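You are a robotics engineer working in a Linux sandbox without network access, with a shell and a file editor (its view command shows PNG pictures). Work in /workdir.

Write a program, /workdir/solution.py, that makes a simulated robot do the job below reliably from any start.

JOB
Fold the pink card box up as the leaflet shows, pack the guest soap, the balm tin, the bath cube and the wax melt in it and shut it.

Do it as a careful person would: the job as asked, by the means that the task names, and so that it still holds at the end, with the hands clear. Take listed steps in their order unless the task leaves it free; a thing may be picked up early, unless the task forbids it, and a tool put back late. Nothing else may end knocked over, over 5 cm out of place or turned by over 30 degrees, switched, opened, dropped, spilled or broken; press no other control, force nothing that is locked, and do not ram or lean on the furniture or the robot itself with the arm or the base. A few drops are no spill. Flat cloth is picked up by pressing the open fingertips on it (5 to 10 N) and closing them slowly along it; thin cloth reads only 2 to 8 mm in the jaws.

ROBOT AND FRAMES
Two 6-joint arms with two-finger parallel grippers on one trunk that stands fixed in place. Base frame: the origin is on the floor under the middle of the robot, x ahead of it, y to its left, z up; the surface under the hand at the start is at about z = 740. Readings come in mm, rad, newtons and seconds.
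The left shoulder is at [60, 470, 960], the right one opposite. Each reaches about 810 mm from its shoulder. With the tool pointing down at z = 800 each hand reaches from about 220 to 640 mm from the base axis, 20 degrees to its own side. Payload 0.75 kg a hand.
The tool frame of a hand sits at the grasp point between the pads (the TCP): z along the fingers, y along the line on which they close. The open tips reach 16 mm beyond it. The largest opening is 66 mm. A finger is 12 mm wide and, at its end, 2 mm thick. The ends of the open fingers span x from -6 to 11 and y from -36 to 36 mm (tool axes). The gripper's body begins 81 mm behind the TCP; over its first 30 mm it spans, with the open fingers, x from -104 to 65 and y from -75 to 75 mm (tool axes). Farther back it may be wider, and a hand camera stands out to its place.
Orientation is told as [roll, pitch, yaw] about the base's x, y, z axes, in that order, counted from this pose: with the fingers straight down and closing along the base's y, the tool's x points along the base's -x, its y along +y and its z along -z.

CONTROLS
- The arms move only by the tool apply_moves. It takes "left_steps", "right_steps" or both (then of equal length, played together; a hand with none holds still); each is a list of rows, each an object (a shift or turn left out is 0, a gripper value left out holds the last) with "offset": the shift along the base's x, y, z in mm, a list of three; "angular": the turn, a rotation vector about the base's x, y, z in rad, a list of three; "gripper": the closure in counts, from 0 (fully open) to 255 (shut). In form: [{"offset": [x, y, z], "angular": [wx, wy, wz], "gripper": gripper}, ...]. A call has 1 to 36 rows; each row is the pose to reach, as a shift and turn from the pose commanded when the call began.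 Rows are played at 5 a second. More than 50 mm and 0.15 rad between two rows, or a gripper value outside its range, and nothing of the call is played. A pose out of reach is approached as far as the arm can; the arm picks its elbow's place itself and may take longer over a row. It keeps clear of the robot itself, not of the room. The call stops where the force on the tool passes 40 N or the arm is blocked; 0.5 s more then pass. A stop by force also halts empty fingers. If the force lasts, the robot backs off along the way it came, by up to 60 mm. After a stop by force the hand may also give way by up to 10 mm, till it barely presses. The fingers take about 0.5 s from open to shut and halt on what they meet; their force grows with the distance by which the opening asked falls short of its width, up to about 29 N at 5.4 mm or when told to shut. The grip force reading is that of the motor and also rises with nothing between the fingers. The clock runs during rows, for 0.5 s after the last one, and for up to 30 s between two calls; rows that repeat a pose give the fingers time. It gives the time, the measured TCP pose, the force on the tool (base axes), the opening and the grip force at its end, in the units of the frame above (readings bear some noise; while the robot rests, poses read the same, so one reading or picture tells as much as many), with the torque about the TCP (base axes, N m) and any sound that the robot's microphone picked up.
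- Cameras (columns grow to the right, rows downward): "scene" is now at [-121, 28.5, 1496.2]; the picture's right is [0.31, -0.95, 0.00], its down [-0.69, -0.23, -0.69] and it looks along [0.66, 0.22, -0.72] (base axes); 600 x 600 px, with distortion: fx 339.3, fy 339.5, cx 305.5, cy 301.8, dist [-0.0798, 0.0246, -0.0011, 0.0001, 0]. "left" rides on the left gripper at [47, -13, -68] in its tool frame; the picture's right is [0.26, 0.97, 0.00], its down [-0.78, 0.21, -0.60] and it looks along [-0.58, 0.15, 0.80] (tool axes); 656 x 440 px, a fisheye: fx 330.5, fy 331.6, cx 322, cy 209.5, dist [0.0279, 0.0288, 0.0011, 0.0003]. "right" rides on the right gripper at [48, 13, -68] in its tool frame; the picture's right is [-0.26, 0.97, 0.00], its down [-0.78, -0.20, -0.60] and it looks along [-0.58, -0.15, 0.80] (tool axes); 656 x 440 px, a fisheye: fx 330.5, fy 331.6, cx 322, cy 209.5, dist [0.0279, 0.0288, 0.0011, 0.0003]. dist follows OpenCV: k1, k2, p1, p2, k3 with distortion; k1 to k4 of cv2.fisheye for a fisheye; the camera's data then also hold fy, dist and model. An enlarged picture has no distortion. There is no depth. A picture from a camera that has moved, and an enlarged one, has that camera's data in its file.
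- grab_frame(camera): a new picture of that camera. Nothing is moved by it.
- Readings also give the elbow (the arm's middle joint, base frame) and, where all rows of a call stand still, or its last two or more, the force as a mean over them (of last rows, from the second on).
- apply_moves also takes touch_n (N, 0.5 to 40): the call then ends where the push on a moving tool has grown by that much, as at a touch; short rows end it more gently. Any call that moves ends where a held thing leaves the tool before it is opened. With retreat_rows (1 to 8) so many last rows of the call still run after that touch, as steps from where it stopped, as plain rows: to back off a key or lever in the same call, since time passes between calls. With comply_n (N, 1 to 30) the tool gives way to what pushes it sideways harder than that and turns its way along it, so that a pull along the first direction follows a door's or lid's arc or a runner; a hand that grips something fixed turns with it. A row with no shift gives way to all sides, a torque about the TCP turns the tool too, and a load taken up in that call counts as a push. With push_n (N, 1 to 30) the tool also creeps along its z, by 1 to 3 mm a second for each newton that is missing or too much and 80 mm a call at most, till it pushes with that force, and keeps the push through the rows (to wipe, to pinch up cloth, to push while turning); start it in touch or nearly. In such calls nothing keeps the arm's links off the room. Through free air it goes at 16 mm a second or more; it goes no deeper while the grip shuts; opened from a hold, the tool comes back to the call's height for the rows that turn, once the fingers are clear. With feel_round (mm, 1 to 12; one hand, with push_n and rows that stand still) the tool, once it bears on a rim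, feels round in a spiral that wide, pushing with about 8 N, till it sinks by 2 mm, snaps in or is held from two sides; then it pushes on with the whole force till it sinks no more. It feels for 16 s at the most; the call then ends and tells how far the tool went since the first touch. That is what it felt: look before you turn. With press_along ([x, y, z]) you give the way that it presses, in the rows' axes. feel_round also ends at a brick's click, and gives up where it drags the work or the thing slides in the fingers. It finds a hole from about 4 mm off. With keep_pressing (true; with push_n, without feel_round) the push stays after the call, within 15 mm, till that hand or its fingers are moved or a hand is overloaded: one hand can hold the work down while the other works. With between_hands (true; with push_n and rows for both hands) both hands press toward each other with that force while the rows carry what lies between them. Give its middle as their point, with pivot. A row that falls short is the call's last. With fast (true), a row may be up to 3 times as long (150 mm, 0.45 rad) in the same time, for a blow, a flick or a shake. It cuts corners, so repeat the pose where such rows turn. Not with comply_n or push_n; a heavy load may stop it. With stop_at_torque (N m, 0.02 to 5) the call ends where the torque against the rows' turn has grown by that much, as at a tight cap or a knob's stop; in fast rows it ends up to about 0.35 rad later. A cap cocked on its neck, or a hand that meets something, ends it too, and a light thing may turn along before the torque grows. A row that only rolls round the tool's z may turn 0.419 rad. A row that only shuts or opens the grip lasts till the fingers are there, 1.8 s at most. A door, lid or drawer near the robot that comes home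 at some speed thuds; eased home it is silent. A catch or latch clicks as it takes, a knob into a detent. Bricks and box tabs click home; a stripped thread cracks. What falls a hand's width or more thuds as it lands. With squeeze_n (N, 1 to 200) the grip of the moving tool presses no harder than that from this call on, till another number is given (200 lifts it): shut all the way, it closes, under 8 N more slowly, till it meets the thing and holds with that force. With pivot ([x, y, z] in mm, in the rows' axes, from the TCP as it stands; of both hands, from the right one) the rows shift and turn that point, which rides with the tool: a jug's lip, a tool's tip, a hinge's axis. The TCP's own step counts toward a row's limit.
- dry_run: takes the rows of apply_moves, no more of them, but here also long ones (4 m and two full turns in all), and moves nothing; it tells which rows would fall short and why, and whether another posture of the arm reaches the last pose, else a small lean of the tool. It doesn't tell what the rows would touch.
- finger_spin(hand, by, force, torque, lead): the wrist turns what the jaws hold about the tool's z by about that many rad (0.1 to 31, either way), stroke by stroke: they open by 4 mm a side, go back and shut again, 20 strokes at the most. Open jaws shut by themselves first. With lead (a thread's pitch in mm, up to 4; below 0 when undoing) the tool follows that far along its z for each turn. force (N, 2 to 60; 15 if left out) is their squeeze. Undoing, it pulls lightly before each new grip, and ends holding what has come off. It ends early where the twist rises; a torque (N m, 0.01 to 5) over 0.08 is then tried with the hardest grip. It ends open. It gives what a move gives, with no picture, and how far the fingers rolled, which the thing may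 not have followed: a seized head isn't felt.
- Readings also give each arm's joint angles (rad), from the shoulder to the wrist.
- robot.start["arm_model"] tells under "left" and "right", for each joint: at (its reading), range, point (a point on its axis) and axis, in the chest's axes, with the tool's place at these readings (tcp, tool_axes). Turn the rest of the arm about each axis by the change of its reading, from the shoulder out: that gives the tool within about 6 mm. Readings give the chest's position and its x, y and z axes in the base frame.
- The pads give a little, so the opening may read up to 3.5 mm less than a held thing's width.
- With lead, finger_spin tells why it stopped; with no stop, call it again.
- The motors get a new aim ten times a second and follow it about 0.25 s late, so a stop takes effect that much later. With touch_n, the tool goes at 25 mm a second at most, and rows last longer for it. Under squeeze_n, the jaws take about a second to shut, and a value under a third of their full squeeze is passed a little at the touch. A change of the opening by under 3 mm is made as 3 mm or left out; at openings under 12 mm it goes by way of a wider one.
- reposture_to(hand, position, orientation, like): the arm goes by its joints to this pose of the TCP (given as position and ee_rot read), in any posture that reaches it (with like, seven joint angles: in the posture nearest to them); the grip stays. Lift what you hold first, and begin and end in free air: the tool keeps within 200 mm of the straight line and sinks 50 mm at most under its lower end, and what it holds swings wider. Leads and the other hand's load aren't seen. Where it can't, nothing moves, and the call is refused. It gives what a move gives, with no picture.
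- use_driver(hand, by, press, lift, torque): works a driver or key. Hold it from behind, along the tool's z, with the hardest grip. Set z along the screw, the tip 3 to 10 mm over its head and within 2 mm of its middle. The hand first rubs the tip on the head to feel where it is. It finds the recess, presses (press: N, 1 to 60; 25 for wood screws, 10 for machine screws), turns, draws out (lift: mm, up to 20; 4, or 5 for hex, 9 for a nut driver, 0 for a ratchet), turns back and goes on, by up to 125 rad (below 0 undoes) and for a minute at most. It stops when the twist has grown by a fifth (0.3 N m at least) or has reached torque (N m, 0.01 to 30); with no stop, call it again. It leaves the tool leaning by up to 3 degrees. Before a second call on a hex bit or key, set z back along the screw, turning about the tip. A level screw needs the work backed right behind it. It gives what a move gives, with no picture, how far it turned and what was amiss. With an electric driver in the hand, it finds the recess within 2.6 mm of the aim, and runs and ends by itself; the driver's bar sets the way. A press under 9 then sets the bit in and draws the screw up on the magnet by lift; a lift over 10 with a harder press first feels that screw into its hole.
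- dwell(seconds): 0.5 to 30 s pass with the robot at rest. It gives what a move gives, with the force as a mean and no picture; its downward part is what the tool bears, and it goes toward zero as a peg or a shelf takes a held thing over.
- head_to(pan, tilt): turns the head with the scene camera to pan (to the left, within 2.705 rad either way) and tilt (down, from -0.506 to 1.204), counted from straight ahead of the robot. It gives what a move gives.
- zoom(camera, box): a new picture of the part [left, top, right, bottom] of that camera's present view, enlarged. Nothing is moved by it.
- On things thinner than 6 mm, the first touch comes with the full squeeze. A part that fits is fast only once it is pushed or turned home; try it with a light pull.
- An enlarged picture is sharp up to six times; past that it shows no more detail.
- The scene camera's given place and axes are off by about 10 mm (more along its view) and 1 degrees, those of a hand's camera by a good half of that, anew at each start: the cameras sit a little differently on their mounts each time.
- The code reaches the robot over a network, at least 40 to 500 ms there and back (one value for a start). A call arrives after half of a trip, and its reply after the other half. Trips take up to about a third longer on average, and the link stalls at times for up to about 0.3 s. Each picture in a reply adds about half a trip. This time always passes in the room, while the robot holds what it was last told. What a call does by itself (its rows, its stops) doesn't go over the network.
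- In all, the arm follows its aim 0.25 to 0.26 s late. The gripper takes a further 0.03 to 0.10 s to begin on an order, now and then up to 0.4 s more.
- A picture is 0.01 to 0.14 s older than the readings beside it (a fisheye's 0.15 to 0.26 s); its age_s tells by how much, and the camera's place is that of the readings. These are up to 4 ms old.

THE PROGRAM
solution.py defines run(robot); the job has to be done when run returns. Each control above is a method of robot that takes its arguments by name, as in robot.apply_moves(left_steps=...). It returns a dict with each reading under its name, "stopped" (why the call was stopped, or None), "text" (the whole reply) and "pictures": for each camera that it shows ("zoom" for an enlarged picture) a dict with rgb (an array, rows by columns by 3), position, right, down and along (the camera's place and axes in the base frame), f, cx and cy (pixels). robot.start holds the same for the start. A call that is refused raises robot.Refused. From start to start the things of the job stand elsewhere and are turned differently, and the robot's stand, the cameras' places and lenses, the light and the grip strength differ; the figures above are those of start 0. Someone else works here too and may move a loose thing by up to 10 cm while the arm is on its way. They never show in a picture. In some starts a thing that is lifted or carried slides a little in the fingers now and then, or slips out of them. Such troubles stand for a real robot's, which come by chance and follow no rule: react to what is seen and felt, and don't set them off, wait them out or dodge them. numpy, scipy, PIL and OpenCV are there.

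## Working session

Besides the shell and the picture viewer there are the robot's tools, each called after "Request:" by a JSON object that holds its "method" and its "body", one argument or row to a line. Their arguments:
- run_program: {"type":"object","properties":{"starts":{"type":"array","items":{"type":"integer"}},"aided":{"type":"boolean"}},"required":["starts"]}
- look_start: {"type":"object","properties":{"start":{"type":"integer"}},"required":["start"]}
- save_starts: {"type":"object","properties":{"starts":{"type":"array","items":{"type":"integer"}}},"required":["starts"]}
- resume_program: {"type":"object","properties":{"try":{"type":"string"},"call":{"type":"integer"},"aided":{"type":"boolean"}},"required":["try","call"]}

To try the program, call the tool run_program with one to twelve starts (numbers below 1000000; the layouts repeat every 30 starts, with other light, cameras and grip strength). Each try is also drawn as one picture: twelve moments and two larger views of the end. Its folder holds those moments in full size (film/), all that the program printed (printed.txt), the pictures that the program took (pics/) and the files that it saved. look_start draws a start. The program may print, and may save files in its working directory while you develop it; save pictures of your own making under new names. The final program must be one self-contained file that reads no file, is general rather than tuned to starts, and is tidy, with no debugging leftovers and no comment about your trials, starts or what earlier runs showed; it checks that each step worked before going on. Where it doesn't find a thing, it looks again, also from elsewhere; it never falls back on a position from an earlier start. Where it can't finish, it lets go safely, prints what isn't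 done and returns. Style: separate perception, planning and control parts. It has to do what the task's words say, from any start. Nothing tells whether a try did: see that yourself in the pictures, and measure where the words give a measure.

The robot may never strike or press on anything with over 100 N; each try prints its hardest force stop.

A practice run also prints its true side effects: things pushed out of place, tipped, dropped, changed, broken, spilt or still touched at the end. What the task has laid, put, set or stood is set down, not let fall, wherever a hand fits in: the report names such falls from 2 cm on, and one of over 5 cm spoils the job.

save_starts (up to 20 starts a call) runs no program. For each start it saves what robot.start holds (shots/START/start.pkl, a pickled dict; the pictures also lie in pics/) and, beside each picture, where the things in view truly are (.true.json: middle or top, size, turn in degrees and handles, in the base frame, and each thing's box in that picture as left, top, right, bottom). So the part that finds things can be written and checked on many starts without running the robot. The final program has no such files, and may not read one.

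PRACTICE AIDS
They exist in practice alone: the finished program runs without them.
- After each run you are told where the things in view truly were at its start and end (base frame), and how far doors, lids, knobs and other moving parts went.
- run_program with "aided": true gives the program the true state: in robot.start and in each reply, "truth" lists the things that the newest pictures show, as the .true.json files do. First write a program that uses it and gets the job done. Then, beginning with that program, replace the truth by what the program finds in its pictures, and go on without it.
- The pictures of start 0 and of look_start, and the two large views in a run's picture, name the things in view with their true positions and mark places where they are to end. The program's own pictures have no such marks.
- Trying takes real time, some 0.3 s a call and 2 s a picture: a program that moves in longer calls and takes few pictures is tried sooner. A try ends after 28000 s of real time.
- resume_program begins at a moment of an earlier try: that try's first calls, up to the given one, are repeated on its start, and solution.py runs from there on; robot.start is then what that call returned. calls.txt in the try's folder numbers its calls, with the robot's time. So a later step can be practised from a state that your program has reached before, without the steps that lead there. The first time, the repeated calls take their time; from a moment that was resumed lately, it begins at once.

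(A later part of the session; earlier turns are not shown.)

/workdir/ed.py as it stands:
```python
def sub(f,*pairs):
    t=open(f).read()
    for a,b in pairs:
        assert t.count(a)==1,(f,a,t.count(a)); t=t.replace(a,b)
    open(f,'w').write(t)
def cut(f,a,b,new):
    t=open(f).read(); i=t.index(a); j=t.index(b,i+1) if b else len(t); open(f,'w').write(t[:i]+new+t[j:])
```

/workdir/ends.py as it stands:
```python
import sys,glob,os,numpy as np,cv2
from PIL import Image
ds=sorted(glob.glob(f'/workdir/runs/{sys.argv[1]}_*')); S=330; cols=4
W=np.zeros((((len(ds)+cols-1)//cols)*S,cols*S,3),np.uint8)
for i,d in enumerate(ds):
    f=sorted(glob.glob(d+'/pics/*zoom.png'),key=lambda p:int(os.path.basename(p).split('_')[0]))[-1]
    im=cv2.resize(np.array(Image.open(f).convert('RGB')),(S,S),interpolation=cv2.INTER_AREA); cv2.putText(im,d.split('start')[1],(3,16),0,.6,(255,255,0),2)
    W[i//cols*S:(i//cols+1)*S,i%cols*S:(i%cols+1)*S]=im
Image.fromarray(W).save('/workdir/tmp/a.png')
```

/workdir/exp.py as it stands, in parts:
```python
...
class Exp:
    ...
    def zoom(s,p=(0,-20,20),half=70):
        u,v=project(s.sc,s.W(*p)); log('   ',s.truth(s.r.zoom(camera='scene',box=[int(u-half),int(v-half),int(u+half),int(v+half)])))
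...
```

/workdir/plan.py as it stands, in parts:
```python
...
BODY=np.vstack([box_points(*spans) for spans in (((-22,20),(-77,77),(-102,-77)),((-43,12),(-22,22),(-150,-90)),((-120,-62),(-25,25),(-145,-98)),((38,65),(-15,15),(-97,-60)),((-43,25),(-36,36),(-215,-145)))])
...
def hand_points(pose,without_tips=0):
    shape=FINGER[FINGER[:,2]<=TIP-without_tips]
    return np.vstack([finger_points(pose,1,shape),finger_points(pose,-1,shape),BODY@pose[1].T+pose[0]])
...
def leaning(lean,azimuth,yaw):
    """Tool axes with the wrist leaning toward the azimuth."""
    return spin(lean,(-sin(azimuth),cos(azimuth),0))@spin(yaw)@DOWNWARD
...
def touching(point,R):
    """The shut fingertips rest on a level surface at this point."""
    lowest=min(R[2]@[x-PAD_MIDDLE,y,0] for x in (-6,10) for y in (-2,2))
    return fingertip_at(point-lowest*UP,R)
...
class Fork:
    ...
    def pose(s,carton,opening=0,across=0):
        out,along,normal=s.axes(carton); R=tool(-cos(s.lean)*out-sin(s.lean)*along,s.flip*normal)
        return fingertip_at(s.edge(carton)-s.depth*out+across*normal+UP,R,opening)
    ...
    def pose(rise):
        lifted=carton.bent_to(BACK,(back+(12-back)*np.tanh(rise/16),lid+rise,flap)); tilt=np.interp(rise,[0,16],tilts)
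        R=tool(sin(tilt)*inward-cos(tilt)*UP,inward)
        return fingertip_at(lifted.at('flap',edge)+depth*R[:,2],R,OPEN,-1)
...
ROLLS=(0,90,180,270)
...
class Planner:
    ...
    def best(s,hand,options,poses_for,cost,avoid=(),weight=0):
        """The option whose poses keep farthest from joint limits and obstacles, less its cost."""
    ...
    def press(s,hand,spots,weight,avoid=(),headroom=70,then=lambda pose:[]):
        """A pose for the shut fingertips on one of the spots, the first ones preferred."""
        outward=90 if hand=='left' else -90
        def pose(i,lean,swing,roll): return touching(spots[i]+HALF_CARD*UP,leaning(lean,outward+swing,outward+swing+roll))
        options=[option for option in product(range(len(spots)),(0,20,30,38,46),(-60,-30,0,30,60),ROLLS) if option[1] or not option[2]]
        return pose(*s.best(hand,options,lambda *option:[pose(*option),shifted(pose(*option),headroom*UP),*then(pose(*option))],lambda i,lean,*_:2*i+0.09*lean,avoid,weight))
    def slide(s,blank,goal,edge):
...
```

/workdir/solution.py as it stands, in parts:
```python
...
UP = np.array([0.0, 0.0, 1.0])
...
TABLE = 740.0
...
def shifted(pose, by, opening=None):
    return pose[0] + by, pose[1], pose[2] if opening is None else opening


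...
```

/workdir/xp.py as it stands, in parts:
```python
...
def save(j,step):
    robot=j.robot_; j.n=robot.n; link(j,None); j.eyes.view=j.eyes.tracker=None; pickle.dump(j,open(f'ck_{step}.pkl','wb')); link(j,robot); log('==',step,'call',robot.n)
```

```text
truly, parts that move: pink card box right front ear turns from 90 (shut) to 0 (open) degrees: -0 at the start, -78.4 to 149.3 on the way, 77.6 at the end; pink card box right side turns from 90 (shut) to 0 (open) degrees: 0 at the start, 0 to 161.1 on the way, 88.6 at the end; pink card box inner wall turns from 90 (shut) to 0 (open) degrees: -0 at the start, -0 to 0.1 on the way, 0.1 at the end; pink card box front wall turns from 90 (shut) to 0 (open) degrees: -0 at the start, -0.1 to 0.6 on the way, 0 at the end; pink card box wall top turns from 90 (shut) to 0 (open) degrees: -0 at the start, -0.1 to -0 on the way, -0.1 at the end; pink card box right back ear turns from 90 (shut) to 0 (open) degrees: 0 at the start, -78.3 to 1.2 on the way, -38.9 at the end; pink card box back wall turns from 90 (shut) to 0 (open) degrees: -0 at the start, -4.7 to 1 on the way, -4 at the end; pink card box right lid wing turns from 90 (shut) to 0 (open) degrees: 0 at the start, 0 to 0.5 on the way, 0.4 at the end
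Not done: finding the carton again, and all that comes after it.

start 258: the program ran to its end; ended at 889 s after 329 calls; force stops 0; side effects: none; picture: runs/122_start258/film.png
truly, at the start (base frame, mm): pink card box middle [485.0, -6.0, 741.0], turned 169.0 degrees; guest soap middle [389.0, 300.0, 757.0], turned -95.0 degrees; pink card box inside top [484.0, -8.0, 743.0], turned 169.0 degrees; balm tin middle [453.0, 268.0, 755.0], turned -99.0 degrees; bath cube middle [523.0, 287.0, 758.0], turned -106.0 degrees; wax melt middle [587.0, 257.0, 755.0], turned -93.0 degrees; pink card box right back ear middle [345.0, -88.0, 741.0], turned to 0.0 degrees (shut 90.0, open 0.0); pink card box right side middle [365.0, 17.0, 741.0], turned to 0.0 degrees (shut 90.0, open 0.0); treat tray middle [485.0, 269.0, 745.0], turned -99.0 degrees; pink card box right lid wing middle [335.0, -194.0, 741.0], turned to 0.0 degrees (shut 90.0, open 0.0); pink card box right front ear middle [385.0, 123.0, 741.0], turned to -0.0 degrees (shut 90.0, open 0.0); pink card box back wall middle [465.0, -111.0, 741.0], turned to -0.0 degrees (shut 90.0, open 0.0); pink card box inner wall middle [516.0, 156.0, 741.0], turned to -0.0 degrees (shut 90.0, open 0.0); pink card box lid middle [445.0, -212.0, 741.0], turned to 0.0 degrees (shut 90.0, open 0.0); pink card box front wall middle [505.0, 99.0, 741.0], turned to -0.0 degrees (shut 90.0, open 0.0); pink card box wall top middle [510.0, 128.0, 741.0], turned to -0.0 degrees (shut 90.0, open 0.0)
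truly, at the end (base frame, mm): pink card box middle [402.0, -1.0, 741.0], turned 155.0 degrees; wax melt middle [377.0, 43.0, 752.0], turned -119.0 degrees; treat tray middle [485.0, 269.0, 745.0], turned -99.0 degrees; purple t-shirt middle [675.0, 494.0, 780.0], its own corners (two of the hem, then the upper outer ends) [[671.0, 414.0, 746.0], [652.0, 489.0, 745.0], [773.0, 510.0, 745.0], [602.0, 433.0, 747.0]], the middle of its top edge [727.0, 584.0, 745.0], 17% lying open; pink card box wall top middle [434.0, 70.0, 793.0], turned to 81.5 degrees (shut 90.0, open 0.0); returns basket middle [685.0, 485.0, 782.0], turned 0.0 degrees; blue jeans middle [681.0, -565.0, 780.0], its own corners (two of the hem, then the upper outer ends) [[550.0, -588.0, 785.0], [656.0, -664.0, 769.0], [760.0, -664.0, 746.0], [707.0, -566.0, 750.0]], the middle of its top edge [765.0, -579.0, 745.0], 22% lying open; pink card box front wall middle [436.0, 73.0, 767.0], turned to 89.6 degrees (shut 90.0, open 0.0); pink card box back wall middle [367.0, -76.0, 767.0], turned to 87.5 degrees (shut 90.0, open 0.0); orders basket middle [685.0, -565.0, 782.0], turned 0.0 degrees; pink card box inner wall middle [433.0, 67.0, 768.0], turned to 98.9 degrees (shut 90.0, open 0.0); pink card box lid flap middle [431.0, 63.0, 770.0], turned to 85.5 degrees (shut 90.0, open 0.0); pink card box right side middle [314.0, 40.0, 767.0], turned to 89.3 degrees (shut 90.0, open 0.0); pink card box right lid wing middle [316.0, 34.0, 772.0], turned to 90.2 degrees (shut 90.0, open 0.0); pink card box right back ear middle [307.0, -43.0, 767.0], turned to 89.7 degrees (shut 90.0, open 0.0)
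truly, parts that move: pink card box right back ear turns from 90 (shut) to 0 (open) degrees: 0 at the start, -78.9 to 161.9 on the way, 89.7 at the end; pink card box right side turns from 90 (shut) to 0 (open) degrees: 0 at the start, 0 to 161.5 on the way, 89.3 at the end; pink card box right lid wing turns from 90 (shut) to 0 (open) degrees: 0 at the start, -0.1 to 172 on the way, 90.2 at the end; pink card box right front ear turns from 90 (shut) to 0 (open) degrees: -0 at the start, -78.8 to 148.6 on the way, 89.6 at the end; pink card box back wall turns from 90 (shut) to 0 (open) degrees: -0 at the start, -2.6 to 87.5 on the way, 87.5 at the end; pink card box inner wall turns from 90 (shut) to 0 (open) degrees: -0 at the start, -0 to 110.4 on the way, 98.9 at the end; pink card box lid turns from 90 (shut) to 0 (open) degrees: 0 at the start, -0.1 to 92.8 on the way, 92.8 at the end; pink card box front wall turns from 90 (shut) to 0 (open) degrees: -0 at the start, -0.1 to 91.4 on the way, 89.6 at the end
```

```bash
cd /workdir; python3 - <<'E'
import glob,numpy as np,cv2
from PIL import Image
S=330; W=np.zeros((3*S,6*S,3),np.uint8)
for r,(n,a,b) in enumerate(((252,-8,-2),(257,-8,-2),(256,-6,None))):
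    fs=sorted(glob.glob(f'runs/122_start{n}/pics/*zoom.png'))[a:b]
    for i,f in enumerate(fs):
        im=cv2.resize(np.array(Image.open(f).convert('RGB')),(S,S),interpolation=cv2.INTER_AREA); cv2.putText(im,f'{n} '+f.split('/')[-1][:3],(3,16),0,.6,(255,255,0),2); W[r*S:(r+1)*S,i*S:(i+1)*S]=im
Image.fromarray(W).save('tmp/b.png')
E
for n in 252 257 256; do echo == $n; tail -30 runs/122_start$n/calls.txt | awk '{printf "%s:%s%s ",$1,$2,($4=="zoom"?"Z":"")}'; echo; done; python3 ends.py 122
```

```text
== 252
134:341.6 135:343.5 136:346.7 137:348.4 138:349.4 139:349.7Z 140:351.4 141:356.1 142:361.2 143:362.1 144:365.3 145:365.5Z 146:369.1Z 147:369.6Z 148:371.9Z 149:372.8Z 150:377.2 151:378.8 152:380.6 153:381.9 154:386.3 155:386.5Z 156:391.5Z 157:392.0Z 158:397.4Z 159:398.4Z 160:404.3 161:405.9 162:407.6 163:409.1 
== 257
142:372.4 143:374.5 144:377.7 145:379.5 146:380.7 147:381.0Z 148:382.8 149:387.4 150:392.3 151:393.3 152:396.5 153:396.8Z 154:400.1Z 155:400.6Z 156:402.9Z 157:403.9Z 158:408.1 159:409.7 160:411.4 161:412.9 162:417.3 163:417.6Z 164:423.9Z 165:424.4Z 166:429.8Z 167:430.8Z 168:438.0 169:439.6 170:441.4 171:443.0 
== 256
114:270.8 115:272.4 116:280.1 117:280.9 118:283.9 119:284.0Z 120:292.2 121:293.6 122:293.7Z 123:299.3 124:302.0 125:303.6 126:307.9 127:309.0 128:312.2 129:312.3Z 130:320.5 131:321.9 132:322.0Z 133:327.5 134:330.2 135:331.8 136:336.0 137:337.1 138:340.3 139:340.4Z 140:347.4 141:348.8 142:350.8 143:352.2 
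```

View /workdir/tmp/b.png

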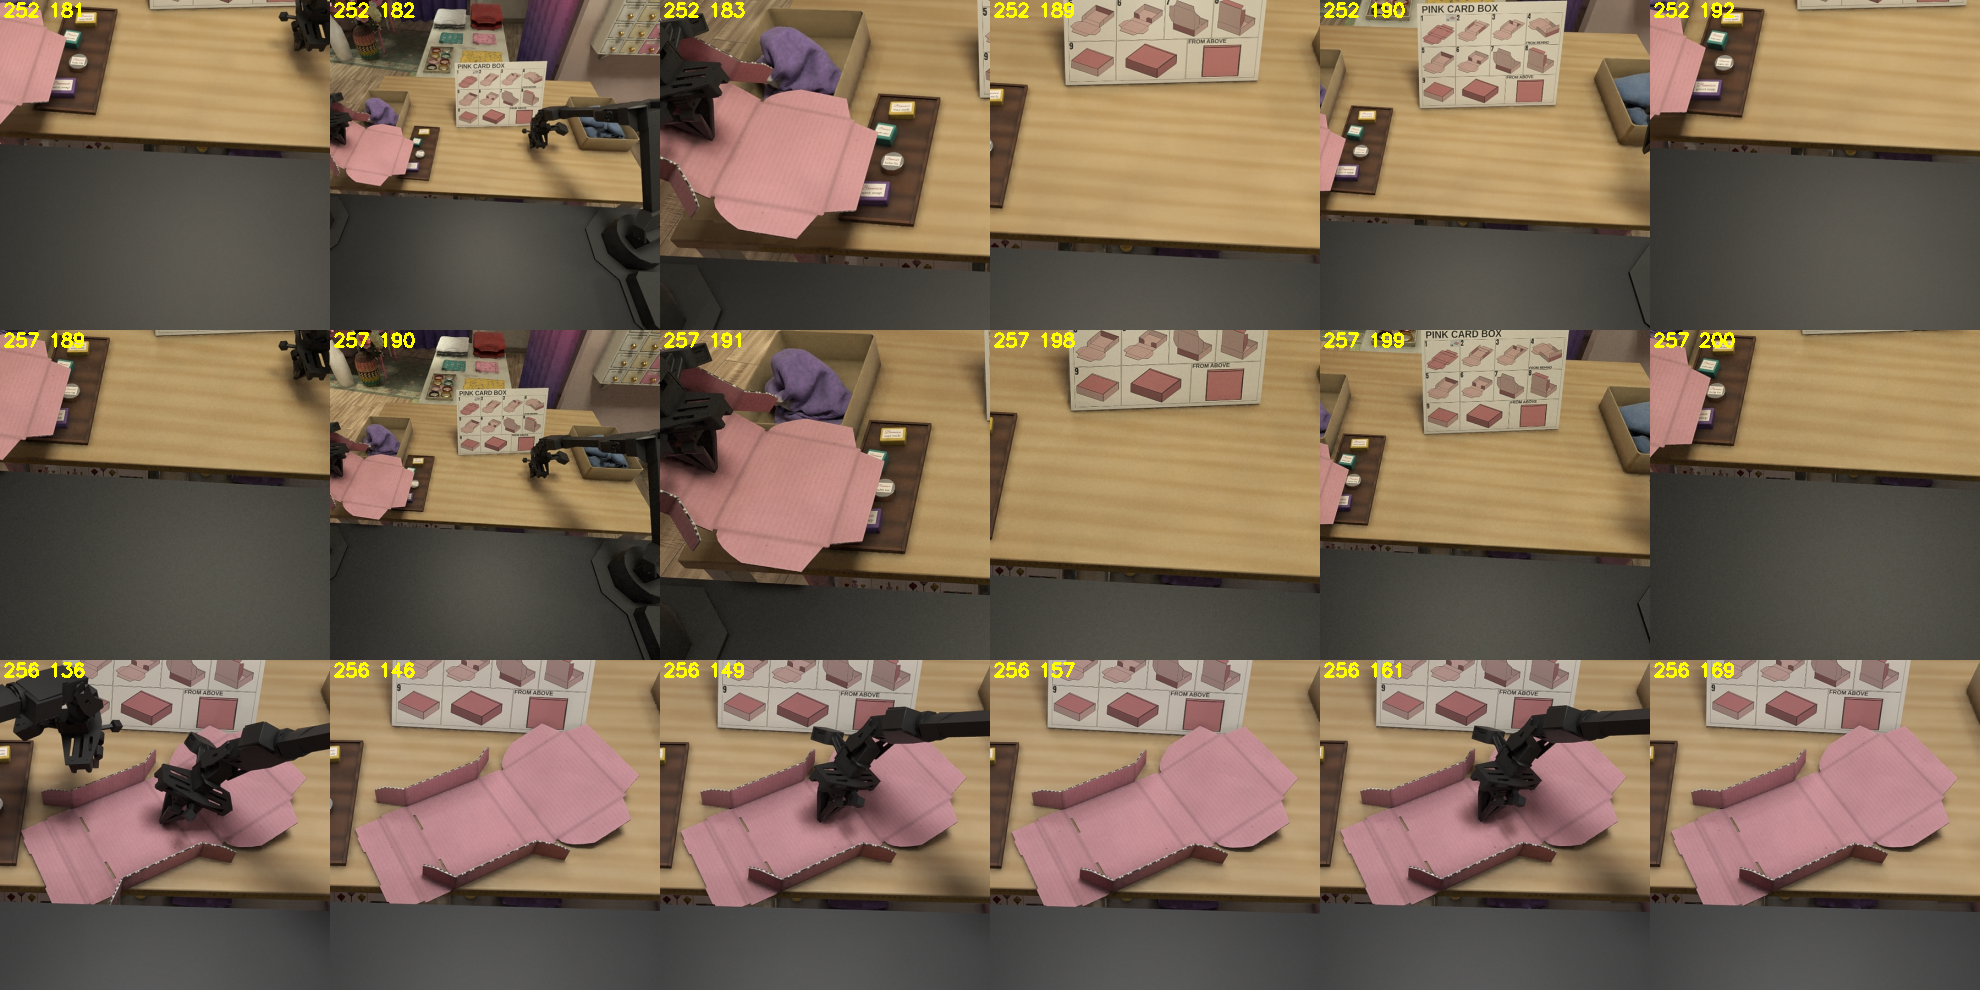

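View /workdir/tmp/a.png

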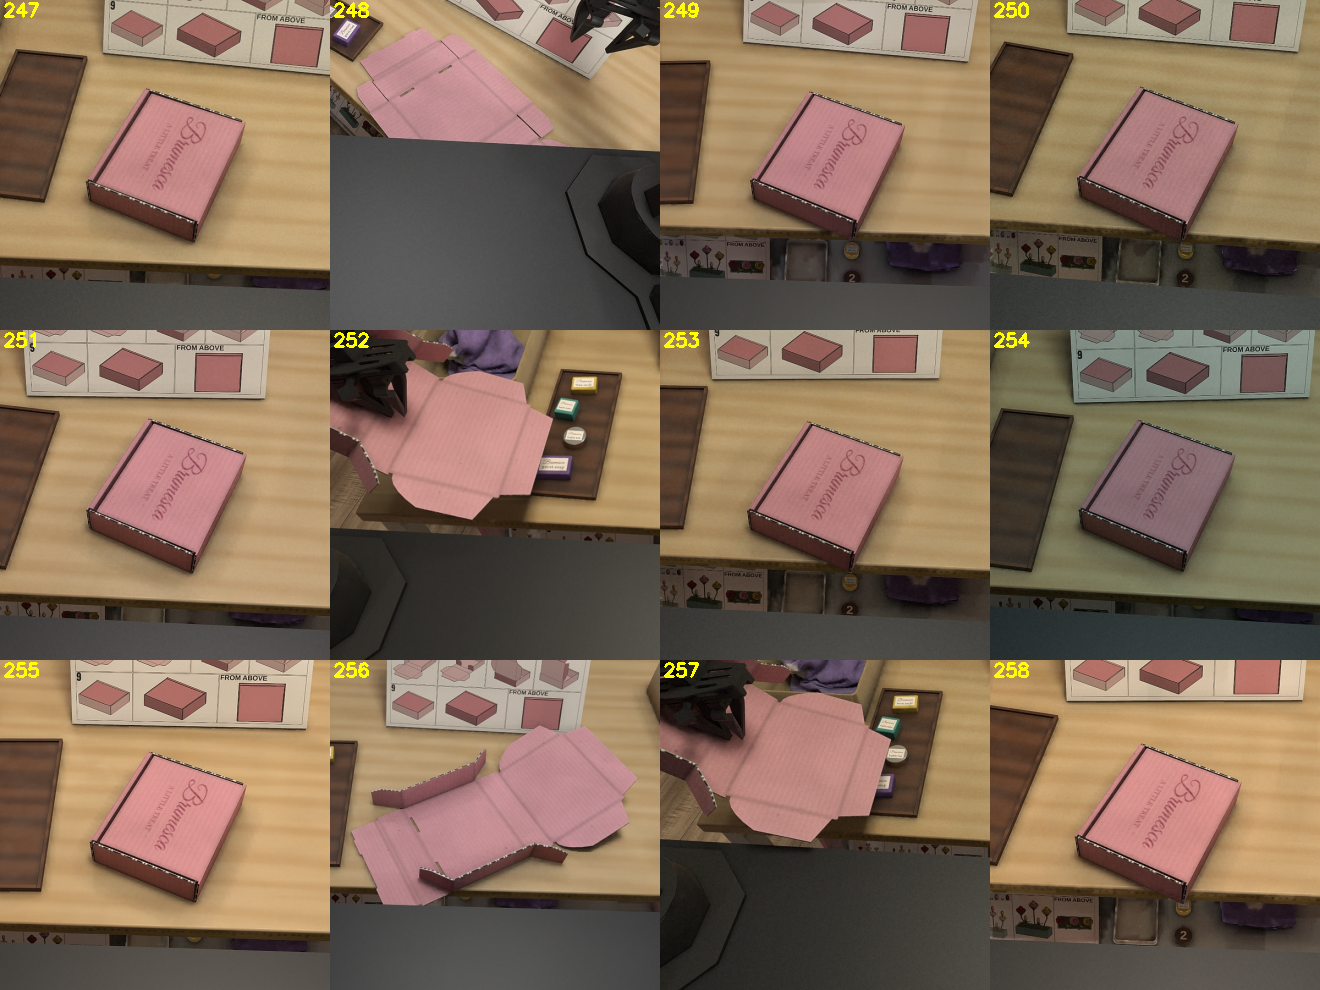

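```bash
cd /workdir; python3 - <<'E'
import glob,numpy as np,cv2
from PIL import Image
S=560; W=np.zeros((2*S,3*S,3),np.uint8)
for r,n in enumerate((252,257)):
    fs=sorted(glob.glob(f'runs/122_start{n}/pics/*zoom.png'))[-13:-10]
    for i,f in enumerate(fs):
        im=cv2.resize(np.array(Image.open(f).convert('RGB')),(S,S),interpolation=cv2.INTER_AREA); cv2.putText(im,f'{n} '+f.split('/')[-1][:3],(3,16),0,.6,(255,255,0),2); W[r*S:(r+1)*S,i*S:(i+1)*S]=im
Image.fromarray(W).save('tmp/b.png')
E
for n in 12 17 16 7 14; do echo $n; sed -n '/== 8 /,/== 9 /p' tmp/f$n/log.txt | grep "plan left" | head -1; sed -n '/== 6 /,/== 7 /p' tmp/f$n/log.txt | grep "plan left"; done; for f in runs/115*/log.txt runs/117*/log.txt; do sed -n '/== 8 /,/== 9 /p' $f | grep "plan left" | head -1; done
```

```text
12
  plan left (1, 46, 30, 270) margin 13
  plan left (25, 10, -80, 1) margin 22
17
  plan left (2, 38, 30, 180) margin 16
  plan left (25, 10, 160, 1) margin 24
16
  plan left (1, 46, 30, 90) margin 14
  plan left (34, 10, -80, 1) margin 22
7
  plan left (2, 38, 30, 180) margin 16
  plan left (34, 10, -80, 1) margin 22
14
  plan left (1, 46, 30, 270) margin 14
  plan left (25, 10, 160, 1) margin 24
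  plan left (2, 38, 30, 90) margin 27
  plan left (2, 46, 30, 180) margin 19
  plan left (2, 38, 30, 180) margin 21
  plan left (2, 38, 30, 90) margin 26
  plan left (2, 38, 30, 180) margin 22
  plan left (1, 46, 30, 180) margin 16
  plan left (2, 46, 30, 180) margin 16
  plan left (2, 38, 30, 180) margin 14
  plan left (1, 46, 30, 270) margin 15
  plan left (2, 38, 30, 180) margin 18
  plan left (2, 46, 30, 180) margin 19
  plan left (2, 38, 30, 180) margin 22
  plan left (1, 46, 30, 90) margin 15
  plan left (2, 38, 30, 180) margin 21
```

View /workdir/tmp/b.png

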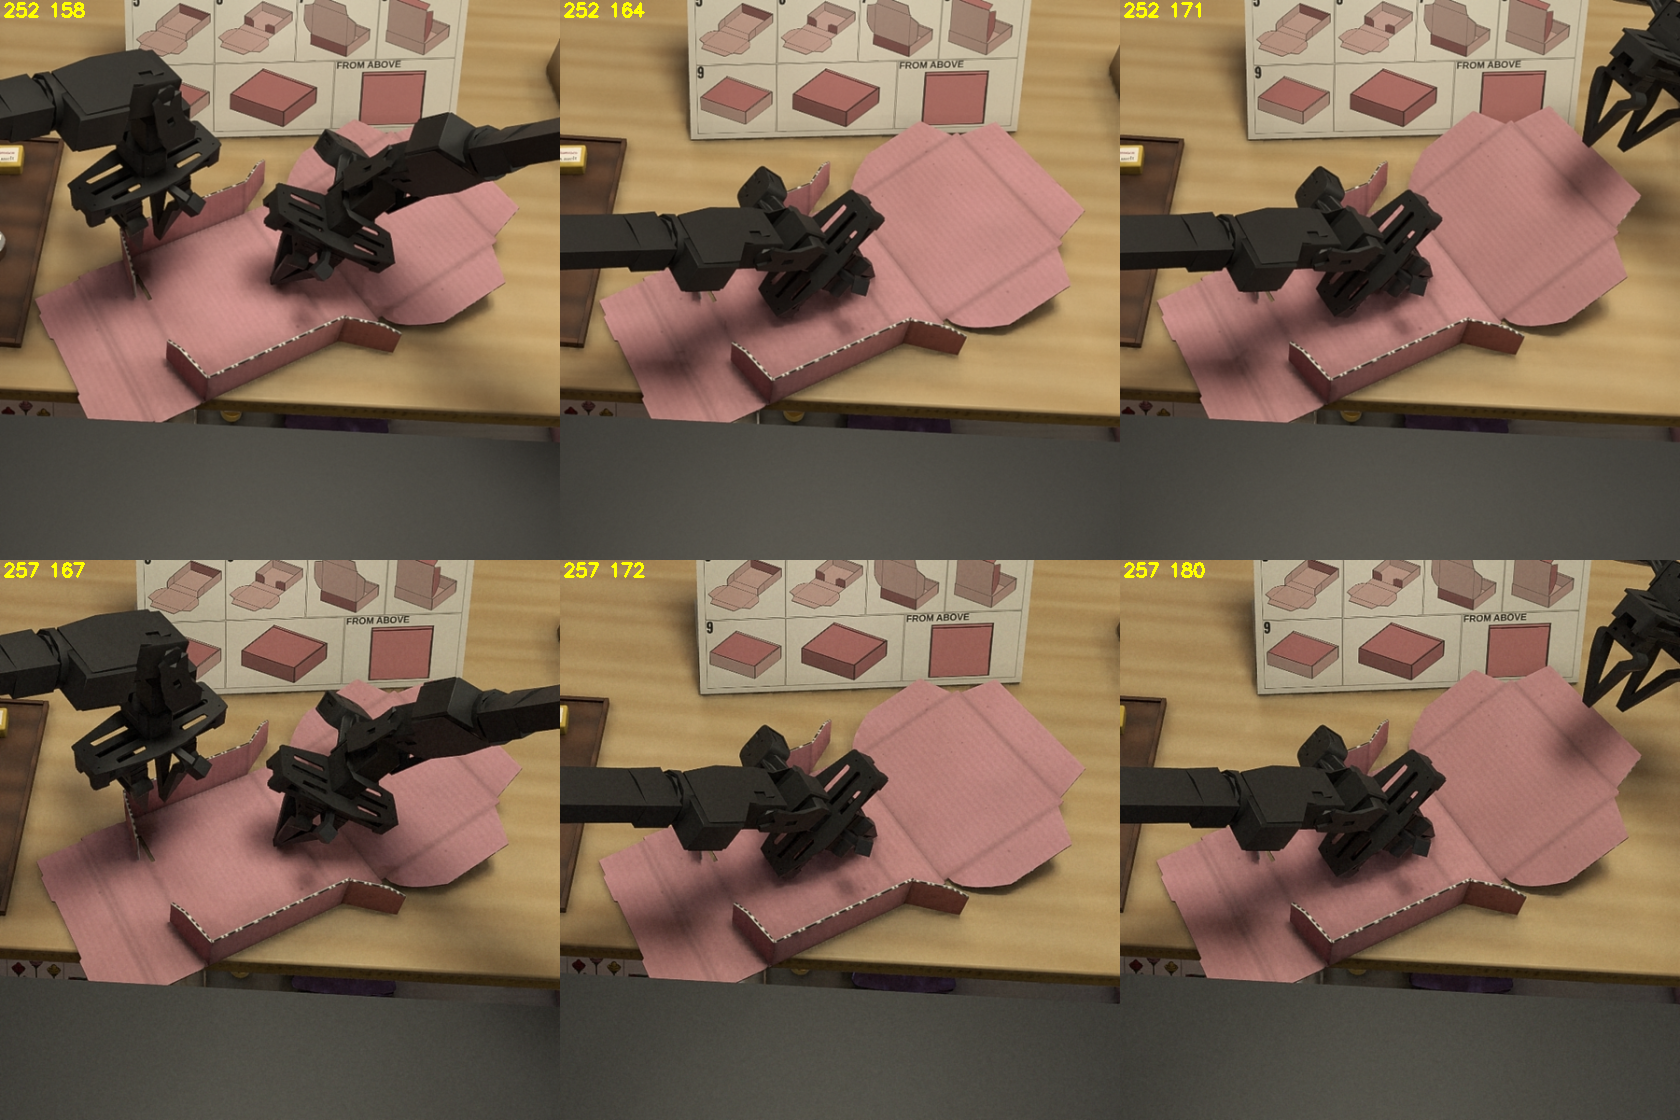

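```bash
cd /workdir; python3 - <<'E'
from ed import *
sub('plan.py',('''        """A pose for the shut fingertips on one of the spots, the first ones preferred."""''','''        """A pose for the shut fingertips on one of the spots, the first ones preferred, with the body off the card."""'''),
("""        return pose(*s.best(hand,options,lambda *option:[pose(*option),shifted(pose(*option),headroom*UP)""","""        options=[option for option in options if hand_points(pose(*option))[-len(BODY):,2].min()>TABLE+25]
        return pose(*s.best(hand,options,lambda *option:[pose(*option),shifted(pose(*option),headroom*UP)"""))
from plan import *
for lean in (30,38,46): print(lean,[round(hand_points(touching(np.array([0,0,TABLE+2.8]),leaning(lean,0,roll)))[-len(BODY):,2].min()-TABLE) for roll in ROLLS])
E
export OMP_NUM_THREADS=1 OPENBLAS_NUM_THREADS=1; (python3 fake.py 12 16 7 > tmp/q1.txt 2>&1 &) ; python3 fake.py 17 14 5; sleep 1; cat tmp/q1.txt; for n in 12 17 16 7 14 5; do sed -n '/== 8 /,/== 9 /p' tmp/f$n/log.txt | grep "plan left" | head -1; done; python3 build.py solution.py
```

```text
30 [45, 46, 41, 46]
38 [22, 30, 29, 30]
46 [0, 13, 16, 13]
17 T 608.6 cpu 14 
14 T 596.4 cpu 15 
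5 T 604.0 cpu 12 
12 T 594.0 cpu 13 20l:6
16 T 612.8 cpu 15 
7 T 608.6 cpu 13 
  plan left (2, 38, 30, 180) margin 10
  plan left (2, 38, 30, 180) margin 16
  plan left (2, 38, 30, 180) margin 13
  plan left (2, 38, 30, 180) margin 16
  plan left (2, 38, 30, 180) margin 14
  plan left (2, 38, 30, 180) margin 12
2656 lines; []
```

```bash
cd /workdir; cp solution.py old/final_123.py; diff old/final_122.py solution.py; export OMP_NUM_THREADS=1 OPENBLAS_NUM_THREADS=1; (nice -n 19 python3 fake.py 0 1 2 3 4 6 9 10 11 13 15 18 19 20 21 22 23 24 25 26 27 28 29 > tmp/q2.txt 2>&1 &)
```

```text
1538c1538
<         """A pose for the shut fingertips on one of the spots, the first ones preferred."""
---
>         """A pose for the shut fingertips on one of the spots, the first ones preferred, with the body off the card."""
1548a1549
>         options = [option for option in options if hand_points(pose(*option))[-len(BODY):, 2].min() > TABLE + 25]
```

Request:
{"method": "run_program", "body": {
  "starts": [252,257,260,261]
}}

```text
start 252: the program ran to its end; ended at 768 s after 313 calls; force stops 0; side effects: none; picture: runs/123_start252/film.png
truly, at the start (base frame, mm): pink card box middle [406.0, -98.0, 741.0], turned 161.0 degrees; guest soap middle [349.0, 233.0, 757.0], turned -88.0 degrees; pink card box inside top [405.0, -100.0, 743.0], turned 161.0 degrees; balm tin middle [416.0, 209.0, 755.0], turned -92.0 degrees; bath cube middle [483.0, 236.0, 758.0], turned -99.0 degrees; wax melt middle [550.0, 214.0, 755.0], turned -86.0 degrees; treat tray middle [448.0, 214.0, 745.0], turned -92.0 degrees; pink card box right side middle [291.0, -57.0, 741.0], turned to 0.0 degrees (shut 90.0, open 0.0); pink card box right back ear middle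 [256.0, -158.0, 741.0], turned to 0.0 degrees (shut 90.0, open 0.0); pink card box back wall middle [370.0, -199.0, 741.0], turned to -0.0 degrees (shut 90.0, open 0.0); pink card box right front ear middle [327.0, 44.0, 741.0], turned to -0.0 degrees (shut 90.0, open 0.0); pink card box inner wall middle [461.0, 57.0, 741.0], turned to -0.0 degrees (shut 90.0, open 0.0); pink card box front wall middle [442.0, 3.0, 741.0], turned to -0.0 degrees (shut 90.0, open 0.0); pink card box wall top middle [451.0, 31.0, 741.0], turned to -0.0 degrees (shut 90.0, open 0.0); pink card box left side middle [521.0, -138.0, 741.0], turned to 0.0 degrees (shut 90.0, open 0.0); pink card box right lid wing middle [230.0, -261.0, 741.0], turned to 0.0 degrees (shut 90.0, open 0.0)
truly, at the end (base frame, mm): pink card box middle [407.0, -3.0, 741.0], turned 157.0 degrees; wax melt middle [383.0, 40.0, 752.0], turned -115.0 degrees; treat tray middle [448.0, 214.0, 745.0], turned -92.0 degrees; purple t-shirt middle [625.0, 444.0, 780.0], its own corners (two of the hem, then the upper outer ends) [[621.0, 364.0, 746.0], [602.0, 439.0, 745.0], [723.0, 460.0, 745.0], [552.0, 383.0, 747.0]], the middle of its top edge [677.0, 534.0, 745.0], 17% lying open; returns basket middle [635.0, 435.0, 782.0], turned 0.0 degrees; blue jeans middle [631.0, -615.0, 780.0], its own corners (two of the hem, then the upper outer ends) [[500.0, -638.0, 785.0], [606.0, -714.0, 769.0], [710.0, -714.0, 746.0], [657.0, -616.0, 750.0]], the middle of its top edge [715.0, -629.0, 745.0], 22% lying open; orders basket middle [635.0, -615.0, 782.0], turned 0.0 degrees; pink card box back wall middle [375.0, -80.0, 767.0], turned to 87.5 degrees (shut 90.0, open 0.0); pink card box wall top middle [438.0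, 69.0, 793.0], turned to 83.0 degrees (shut 90.0, open 0.0); pink card box front wall middle [439.0, 72.0, 767.0], turned to 89.5 degrees (shut 90.0, open 0.0); pink card box inner wall middle [436.0, 66.0, 768.0], turned to 96.2 degrees (shut 90.0, open 0.0); pink card box lid flap middle [434.0, 61.0, 771.0], turned to 87.0 degrees (shut 90.0, open 0.0); pink card box right back ear middle [314.0, -49.0, 767.0], turned to 89.6 degrees (shut 90.0, open 0.0); pink card box right side middle [318.0, 34.0, 767.0], turned to 89.3 degrees (shut 90.0, open 0.0); pink card box right lid wing middle [321.0, 29.0, 772.0], turned to 89.0 degrees (shut 90.0, open 0.0)
truly, parts that move: pink card box right side turns from 90 (shut) to 0 (open) degrees: 0 at the start, 0 to 161.5 on the way, 89.3 at the end; pink card box right back ear turns from 90 (shut) to 0 (open) degrees: 0 at the start, -78.8 to 163 on the way, 89.6 at the end; pink card box back wall turns from 90 (shut) to 0 (open) degrees: -0 at the start, -2.6 to 90 on the way, 87.5 at the end; pink card box right front ear turns from 90 (shut) to 0 (open) degrees: -0 at the start, -78.8 to 148.2 on the way, 89.6 at the end; pink card box inner wall turns from 90 (shut) to 0 (open) degrees: -0 at the start, -0 to 110.8 on the way, 96.2 at the end; pink card box front wall turns from 90 (shut) to 0 (open) degrees: -0 at the start, -0.1 to 91.3 on the way, 89.5 at the end; pink card box wall top turns from 90 (shut) to 0 (open) degrees: -0 at the start, -0.2 to 96.6 on the way, 83 at the end; pink card box left side turns from 90 (shut) to 0 (open) degrees: 0 at the start, 0 to 160.5 on the way, 89.1 at the end

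start 257: the program ran to its end; ended at 812 s after 323 calls; force stops 1, the hardest at 40 N; side effects: none; picture: runs/123_start257/film.png
truly, at the start (base frame, mm): pink card box middle [472.0, -157.0, 741.0], turned -177.0 degrees; guest soap middle [338.0, 247.0, 757.0], turned -83.0 degrees; pink card box inside top [472.0, -159.0, 743.0], turned -177.0 degrees; balm tin middle [407.0, 228.0, 755.0], turned -87.0 degrees; bath cube middle [472.0, 262.0, 758.0], turned -94.0 degrees; wax melt middle [540.0, 245.0, 755.0], turned -81.0 degrees; pink card box right front ear middle [345.0, -57.0, 741.0], turned to -0.0 degrees (shut 90.0, open 0.0); treat tray middle [439.0, 236.0, 745.0], turned -87.0 degrees; pink card box right side middle [350.0, -164.0, 741.0], turned to 0.0 degrees (shut 90.0, open 0.0); pink card box inner wall middle [463.0, 7.0, 741.0], turned to -0.0 degrees (shut 90.0, open 0.0); pink card box front wall middle [466.0, -50.0, 741.0], turned to -0.0 degrees (shut 90.0, open 0.0); pink card box wall top middle [465.0, -21.0, 741.0], turned to -0.0 degrees (shut 90.0, open 0.0); pink card box right back ear middle [357.0, -271.0, 741.0], turned to 0.0 degrees (shut 90.0, open 0.0); pink card box back wall middle [478.0, -264.0, 741.0], turned to -0.0 degrees (shut 90.0, open 0.0)
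truly, at the end (base frame, mm): pink card box middle [400.0, 6.0, 741.0], turned 158.0 degrees; wax melt middle [373.0, 54.0, 752.0], turned -110.0 degrees; treat tray middle [435.0, 248.0, 745.0], turned -91.0 degrees; purple t-shirt middle [625.0, 444.0, 780.0], its own corners (two of the hem, then the upper outer ends) [[621.0, 364.0, 746.0], [602.0, 439.0, 745.0], [723.0, 460.0, 745.0], [552.0, 383.0, 747.0]], the middle of its top edge [677.0, 534.0, 745.0], 17% lying open; returns basket middle [635.0, 435.0, 782.0], turned 0.0 degrees; blue jeans middle [631.0, -615.0, 780.0], its own corners (two of the hem, then the upper outer ends) [[500.0, -638.0, 785.0], [606.0, -714.0, 769.0], [710.0, -714.0, 746.0], [657.0, -616.0, 750.0]], the middle of its top edge [715.0, -629.0, 745.0], 22% lying open; orders basket middle [635.0, -615.0, 782.0], turned 0.0 degrees; pink card box wall top middle [429.0, 79.0, 793.0], turned to 85.7 degrees (shut 90.0, open 0.0); pink card box front wall middle [430.0, 82.0, 767.0], turned to 89.4 degrees (shut 90.0, open 0.0); pink card box back wall middle [369.0, -71.0, 767.0], turned to 87.5 degrees (shut 90.0, open 0.0); pink card box inner wall middle [427.0, 76.0, 768.0], turned to 93.5 degrees (shut 90.0, open 0.0); pink card box lid flap middle [426.0, 71.0, 770.0], turned to 86.7 degrees (shut 90.0, open 0.0); pink card box right side middle [310.0, 42.0, 767.0], turned to 89.4 degrees (shut 90.0, open 0.0); pink card box right lid wing middle [312.0, 37.0, 772.0], turned to 87.9 degrees (shut 90.0, open 0.0); pink card box right back ear middle [307.0, -41.0, 767.0], turned to 89.5 degrees (shut 90.0, open 0.0)
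truly, parts that move: pink card box right front ear turns from 90 (shut) to 0 (open) degrees: -0 at the start, -78.6 to 147.7 on the way, 89.6 at the end; pink card box right side turns from 90 (shut) to 0 (open) degrees: 0 at the start, 0 to 161.2 on the way, 89.4 at the end; pink card box inner wall turns from 90 (shut) to 0 (open) degrees: -0 at the start, -0 to 111.6 on the way, 93.5 at the end; pink card box front wall turns from 90 (shut) to 0 (open) degrees: -0 at the start, -0.2 to 92.2 on the way, 89.4 at the end; pink card box wall top turns from 90 (shut) to 0 (open) degrees: -0 at the start, -0.1 to 97.3 on the way, 85.7 at the end; pink card box right back ear turns from 90 (shut) to 0 (open) degrees: 0 at the start, -78.6 to 162.6 on the way, 89.5 at the end; pink card box back wall turns from 90 (shut) to 0 (open) degrees: -0 at the start, -2.5 to 90.4 on the way, 87.5 at the end; pink card box right lid wing turns from 90 (shut) to 0 (open) degrees: 0 at the start, 0 to 167.7 on the way, 87.9 at the end

start 260: the program ran to its end; ended at 757 s after 310 calls; force stops 0; side effects: none; picture: runs/123_start260/film.png
truly, at the start (base frame, mm): pink card box middle [463.0, -26.0, 741.0], turned 168.0 degrees; guest soap middle [379.0, 274.0, 757.0], turned -87.0 degrees; pink card box inside top [462.0, -28.0, 743.0], turned 168.0 degrees; balm tin middle [446.0, 251.0, 755.0], turned -91.0 degrees; bath cube middle [513.0, 280.0, 758.0], turned -98.0 degrees; wax melt middle [580.0, 259.0, 755.0], turned -85.0 degrees; pink card box right side middle [343.0, -1.0, 741.0], turned to 0.0 degrees (shut 90.0, open 0.0); pink card box right back ear middle [321.0, -105.0, 741.0], turned to 0.0 degrees (shut 90.0, open 0.0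); pink card box right front ear middle [366.0, 105.0, 741.0], turned to -0.0 degrees (shut 90.0, open 0.0); pink card box back wall middle [440.0, -131.0, 741.0], turned to -0.0 degrees (shut 90.0, open 0.0); pink card box front wall middle [485.0, 78.0, 741.0], turned to -0.0 degrees (shut 90.0, open 0.0); treat tray middle [478.0, 257.0, 745.0], turned -91.0 degrees; pink card box wall top middle [492.0, 107.0, 741.0], turned to -0.0 degrees (shut 90.0, open 0.0); pink card box right lid wing middle [309.0, -210.0, 741.0], turned to 0.0 degrees (shut 90.0, open 0.0); pink card box inner wall middle [498.0, 134.0, 741.0], turned to -0.0 degrees (shut 90.0, open 0.0); pink card box lid middle [418.0, -231.0, 741.0], turned to -0.0 degrees (shut 90.0, open 0.0)
truly, at the end (base frame, mm): pink card box middle [410.0, 4.0, 741.0], turned 157.0 degrees; wax melt middle [384.0, 45.0, 752.0], turned -119.0 degrees; treat tray middle [478.0, 257.0, 745.0], turned -91.0 degrees; purple t-shirt middle [675.0, 494.0, 780.0], its own corners (two of the hem, then the upper outer ends) [[671.0, 414.0, 746.0], [652.0, 489.0, 745.0], [773.0, 510.0, 745.0], [602.0, 433.0, 747.0]], the middle of its top edge [727.0, 584.0, 745.0], 17% lying open; blue jeans middle [681.0, -565.0, 780.0], its own corners (two of the hem, then the upper outer ends) [[550.0, -588.0, 785.0], [656.0, -664.0, 769.0], [760.0, -664.0, 746.0], [707.0, -566.0, 750.0]], the middle of its top edge [765.0, -579.0, 745.0], 22% lying open; orders basket middle [685.0, -565.0, 782.0], turned 0.0 degrees; pink card box wall top middle [441.0, 76.0, 793.0], turned to 78.3 degrees (shut 90.0, open 0.0); returns basket middle [685.0, 485.0, 782.0], turned 0.0 degrees; pink card box back wall middle [377.0, -72.0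, 767.0], turned to 87.5 degrees (shut 90.0, open 0.0); pink card box front wall middle [443.0, 79.0, 767.0], turned to 89.6 degrees (shut 90.0, open 0.0); pink card box inner wall middle [440.0, 72.0, 769.0], turned to 100.7 degrees (shut 90.0, open 0.0); pink card box lid flap middle [438.0, 68.0, 771.0], turned to 87.2 degrees (shut 90.0, open 0.0); pink card box right side middle [321.0, 42.0, 767.0], turned to 89.3 degrees (shut 90.0, open 0.0); pink card box right lid wing middle [323.0, 37.0, 773.0], turned to 87.8 degrees (shut 90.0, open 0.0); pink card box right back ear middle [316.0, -41.0, 767.0], turned to 89.7 degrees (shut 90.0, open 0.0)
truly, parts that move: pink card box right side turns from 90 (shut) to 0 (open) degrees: 0 at the start, 0 to 160.1 on the way, 89.3 at the end; pink card box right back ear turns from 90 (shut) to 0 (open) degrees: 0 at the start, -73.9 to 162.1 on the way, 89.7 at the end; pink card box right front ear turns from 90 (shut) to 0 (open) degrees: -0 at the start, -73.9 to 148 on the way, 89.6 at the end; pink card box back wall turns from 90 (shut) to 0 (open) degrees: -0 at the start, -2.7 to 87.5 on the way, 87.5 at the end; pink card box front wall turns from 90 (shut) to 0 (open) degrees: -0 at the start, -0.1 to 92.3 on the way, 89.6 at the end; pink card box wall top turns from 90 (shut) to 0 (open) degrees: -0 at the start, -0.1 to 92.7 on the way, 78.3 at the end; pink card box right lid wing turns from 90 (shut) to 0 (open) degrees: 0 at the start, 0 to 164.3 on the way, 87.8 at the end; pink card box inner wall turns from 90 (shut) to 0 (open) degrees: -0 at the start, -0 to 111.7 on the way, 100.7 at the end

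start 261: the program ran to its end; ended at 770 s after 329 calls; force stops 0; side effects: none; picture: runs/123_start261/film.png
truly, at the start (base frame, mm): pink card box middle [479.0, -20.0, 741.0], turned -173.0 degrees; guest soap middle [389.0, 281.0, 757.0], turned -87.0 degrees; pink card box inside top [479.0, -22.0, 743.0], turned -173.0 degrees; balm tin middle [456.0, 258.0, 755.0], turned -91.0 degrees; bath cube middle [523.0, 286.0, 758.0], turned -98.0 degrees; wax melt middle [590.0, 264.0, 755.0], turned -85.0 degrees; pink card box right side middle [358.0, -35.0, 741.0], turned to 0.0 degrees (shut 90.0, open 0.0); pink card box right back ear middle [371.0, -141.0, 741.0], turned to 0.0 degrees (shut 90.0, open 0.0); treat tray middle [488.0, 263.0, 745.0], turned -91.0 degrees; pink card box right front ear middle [344.0, 72.0, 741.0], turned to -0.0 degrees (shut 90.0, open 0.0); pink card box back wall middle [492.0, -126.0, 741.0], turned to -0.0 degrees (shut 90.0, open 0.0); pink card box right lid wing middle [395.0, -245.0, 741.0], turned to 0.0 degrees (shut 90.0, open 0.0); pink card box front wall middle [465.0, 87.0, 741.0], turned to -0.0 degrees (shut 90.0, open 0.0); pink card box lid middle [505.0, -227.0, 741.0], turned to 0.0 degrees (shut 90.0, open 0.0); pink card box inner wall middle [458.0, 143.0, 741.0], turned to -0.0 degrees (shut 90.0, open 0.0); pink card box wall top middle [462.0, 115.0, 741.0], turned to -0.0 degrees (shut 90.0, open 0.0)
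truly, at the end (base frame, mm): pink card box middle [415.0, 11.0, 741.0], turned 159.0 degrees; wax melt middle [388.0, 50.0, 752.0], turned -110.0 degrees; treat tray middle [488.0, 263.0, 745.0], turned -91.0 degrees; blue jeans middle [681.0, -565.0, 780.0], its own corners (two of the hem, then the upper outer ends) [[550.0, -588.0, 785.0], [656.0, -664.0, 769.0], [760.0, -664.0, 746.0], [707.0, -566.0, 750.0]], the middle of its top edge [765.0, -579.0, 745.0], 22% lying open; purple t-shirt middle [675.0, 494.0, 780.0], its own corners (two of the hem, then the upper outer ends) [[671.0, 414.0, 746.0], [652.0, 489.0, 745.0], [773.0, 510.0, 745.0], [602.0, 433.0, 747.0]], the middle of its top edge [727.0, 584.0, 745.0], 17% lying open; orders basket middle [685.0, -565.0, 782.0], turned 0.0 degrees; pink card box wall top middle [443.0, 84.0, 793.0], turned to 81.9 degrees (shut 90.0, open 0.0); pink card box back wall middle [386.0, -66.0, 767.0], turned to 88.3 degrees (shut 90.0, open 0.0); pink card box front wall middle [444.0, 87.0, 767.0], turned to 89.5 degrees (shut 90.0, open 0.0); returns basket middle [685.0, 485.0, 782.0], turned 0.0 degrees; pink card box inner wall middle [441.0, 81.0, 768.0], turned to 97.4 degrees (shut 90.0, open 0.0); pink card box lid flap middle [440.0, 77.0, 771.0], turned to 87.8 degrees (shut 90.0, open 0.0); pink card box right side middle [324.0, 45.0, 767.0], turned to 89.3 degrees (shut 90.0, open 0.0); pink card box right lid wing middle [327.0, 40.0, 772.0], turned to 88.4 degrees (shut 90.0, open 0.0); pink card box right back ear middle [323.0, -39.0, 767.0], turned to 89.5 degrees (shut 90.0, open 0.0)
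truly, parts that move: pink card box right side turns from 90 (shut) to 0 (open) degrees: 0 at the start, 0 to 160.9 on the way, 89.3 at the end; pink card box right back ear turns from 90 (shut) to 0 (open) degrees: 0 at the start, -77.5 to 162.7 on the way, 89.5 at the end; pink card box right front ear turns from 90 (shut) to 0 (open) degrees: -0 at the start, -77.5 to 148.5 on the way, 89.6 at the end; pink card box back wall turns from 90 (shut) to 0 (open) degrees: -0 at the start, -3.5 to 90.4 on the way, 88.3 at the end; pink card box right lid wing turns from 90 (shut) to 0 (open) degrees: 0 at the start, 0 to 169.5 on the way, 88.4 at the end; pink card box front wall turns from 90 (shut) to 0 (open) degrees: -0 at the start, -0 to 92 on the way, 89.5 at the end; pink card box lid turns from 90 (shut) to 0 (open) degrees: 0 at the start, -0.1 to 92 on the way, 91.9 at the end; pink card box inner wall turns from 90 (shut) to 0 (open) degrees: -0 at the start, -0 to 110.9 on the way, 97.4 at the end
```

```bash
cd /workdir; cat tmp/q2.txt; cat runs/123*/printed.txt; python3 ends.py 123; cmp solution.py old/final_123.py
```

```text
0 T 616.8 cpu 12 
1 T 621.8 cpu 14 20l:5
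2 T 595.4 cpu 12 20l:4
3 T 610.0 cpu 14 
4 T 606.4 cpu 14 
6 T 622.0 cpu 13 
9 T 618.0 cpu 12 
10 T 614.8 cpu 11 
11 T 589.2 cpu 13 
13 T 604.6 cpu 12 
15 T 614.0 cpu 13 20l:5
18 T 596.0 cpu 13 
19 T 618.8 cpu 12 
20 T 602.0 cpu 12 
21 T 617.4 cpu 13 
22 T 616.6 cpu 12 
23 T 619.4 cpu 13 
24 T 616.6 cpu 13 
25 T 618.8 cpu 13 
26 T 618.8 cpu 13 
27 T 613.4 cpu 12 
28 T 603.6 cpu 12 
29 T 607.0 cpu 13 
```

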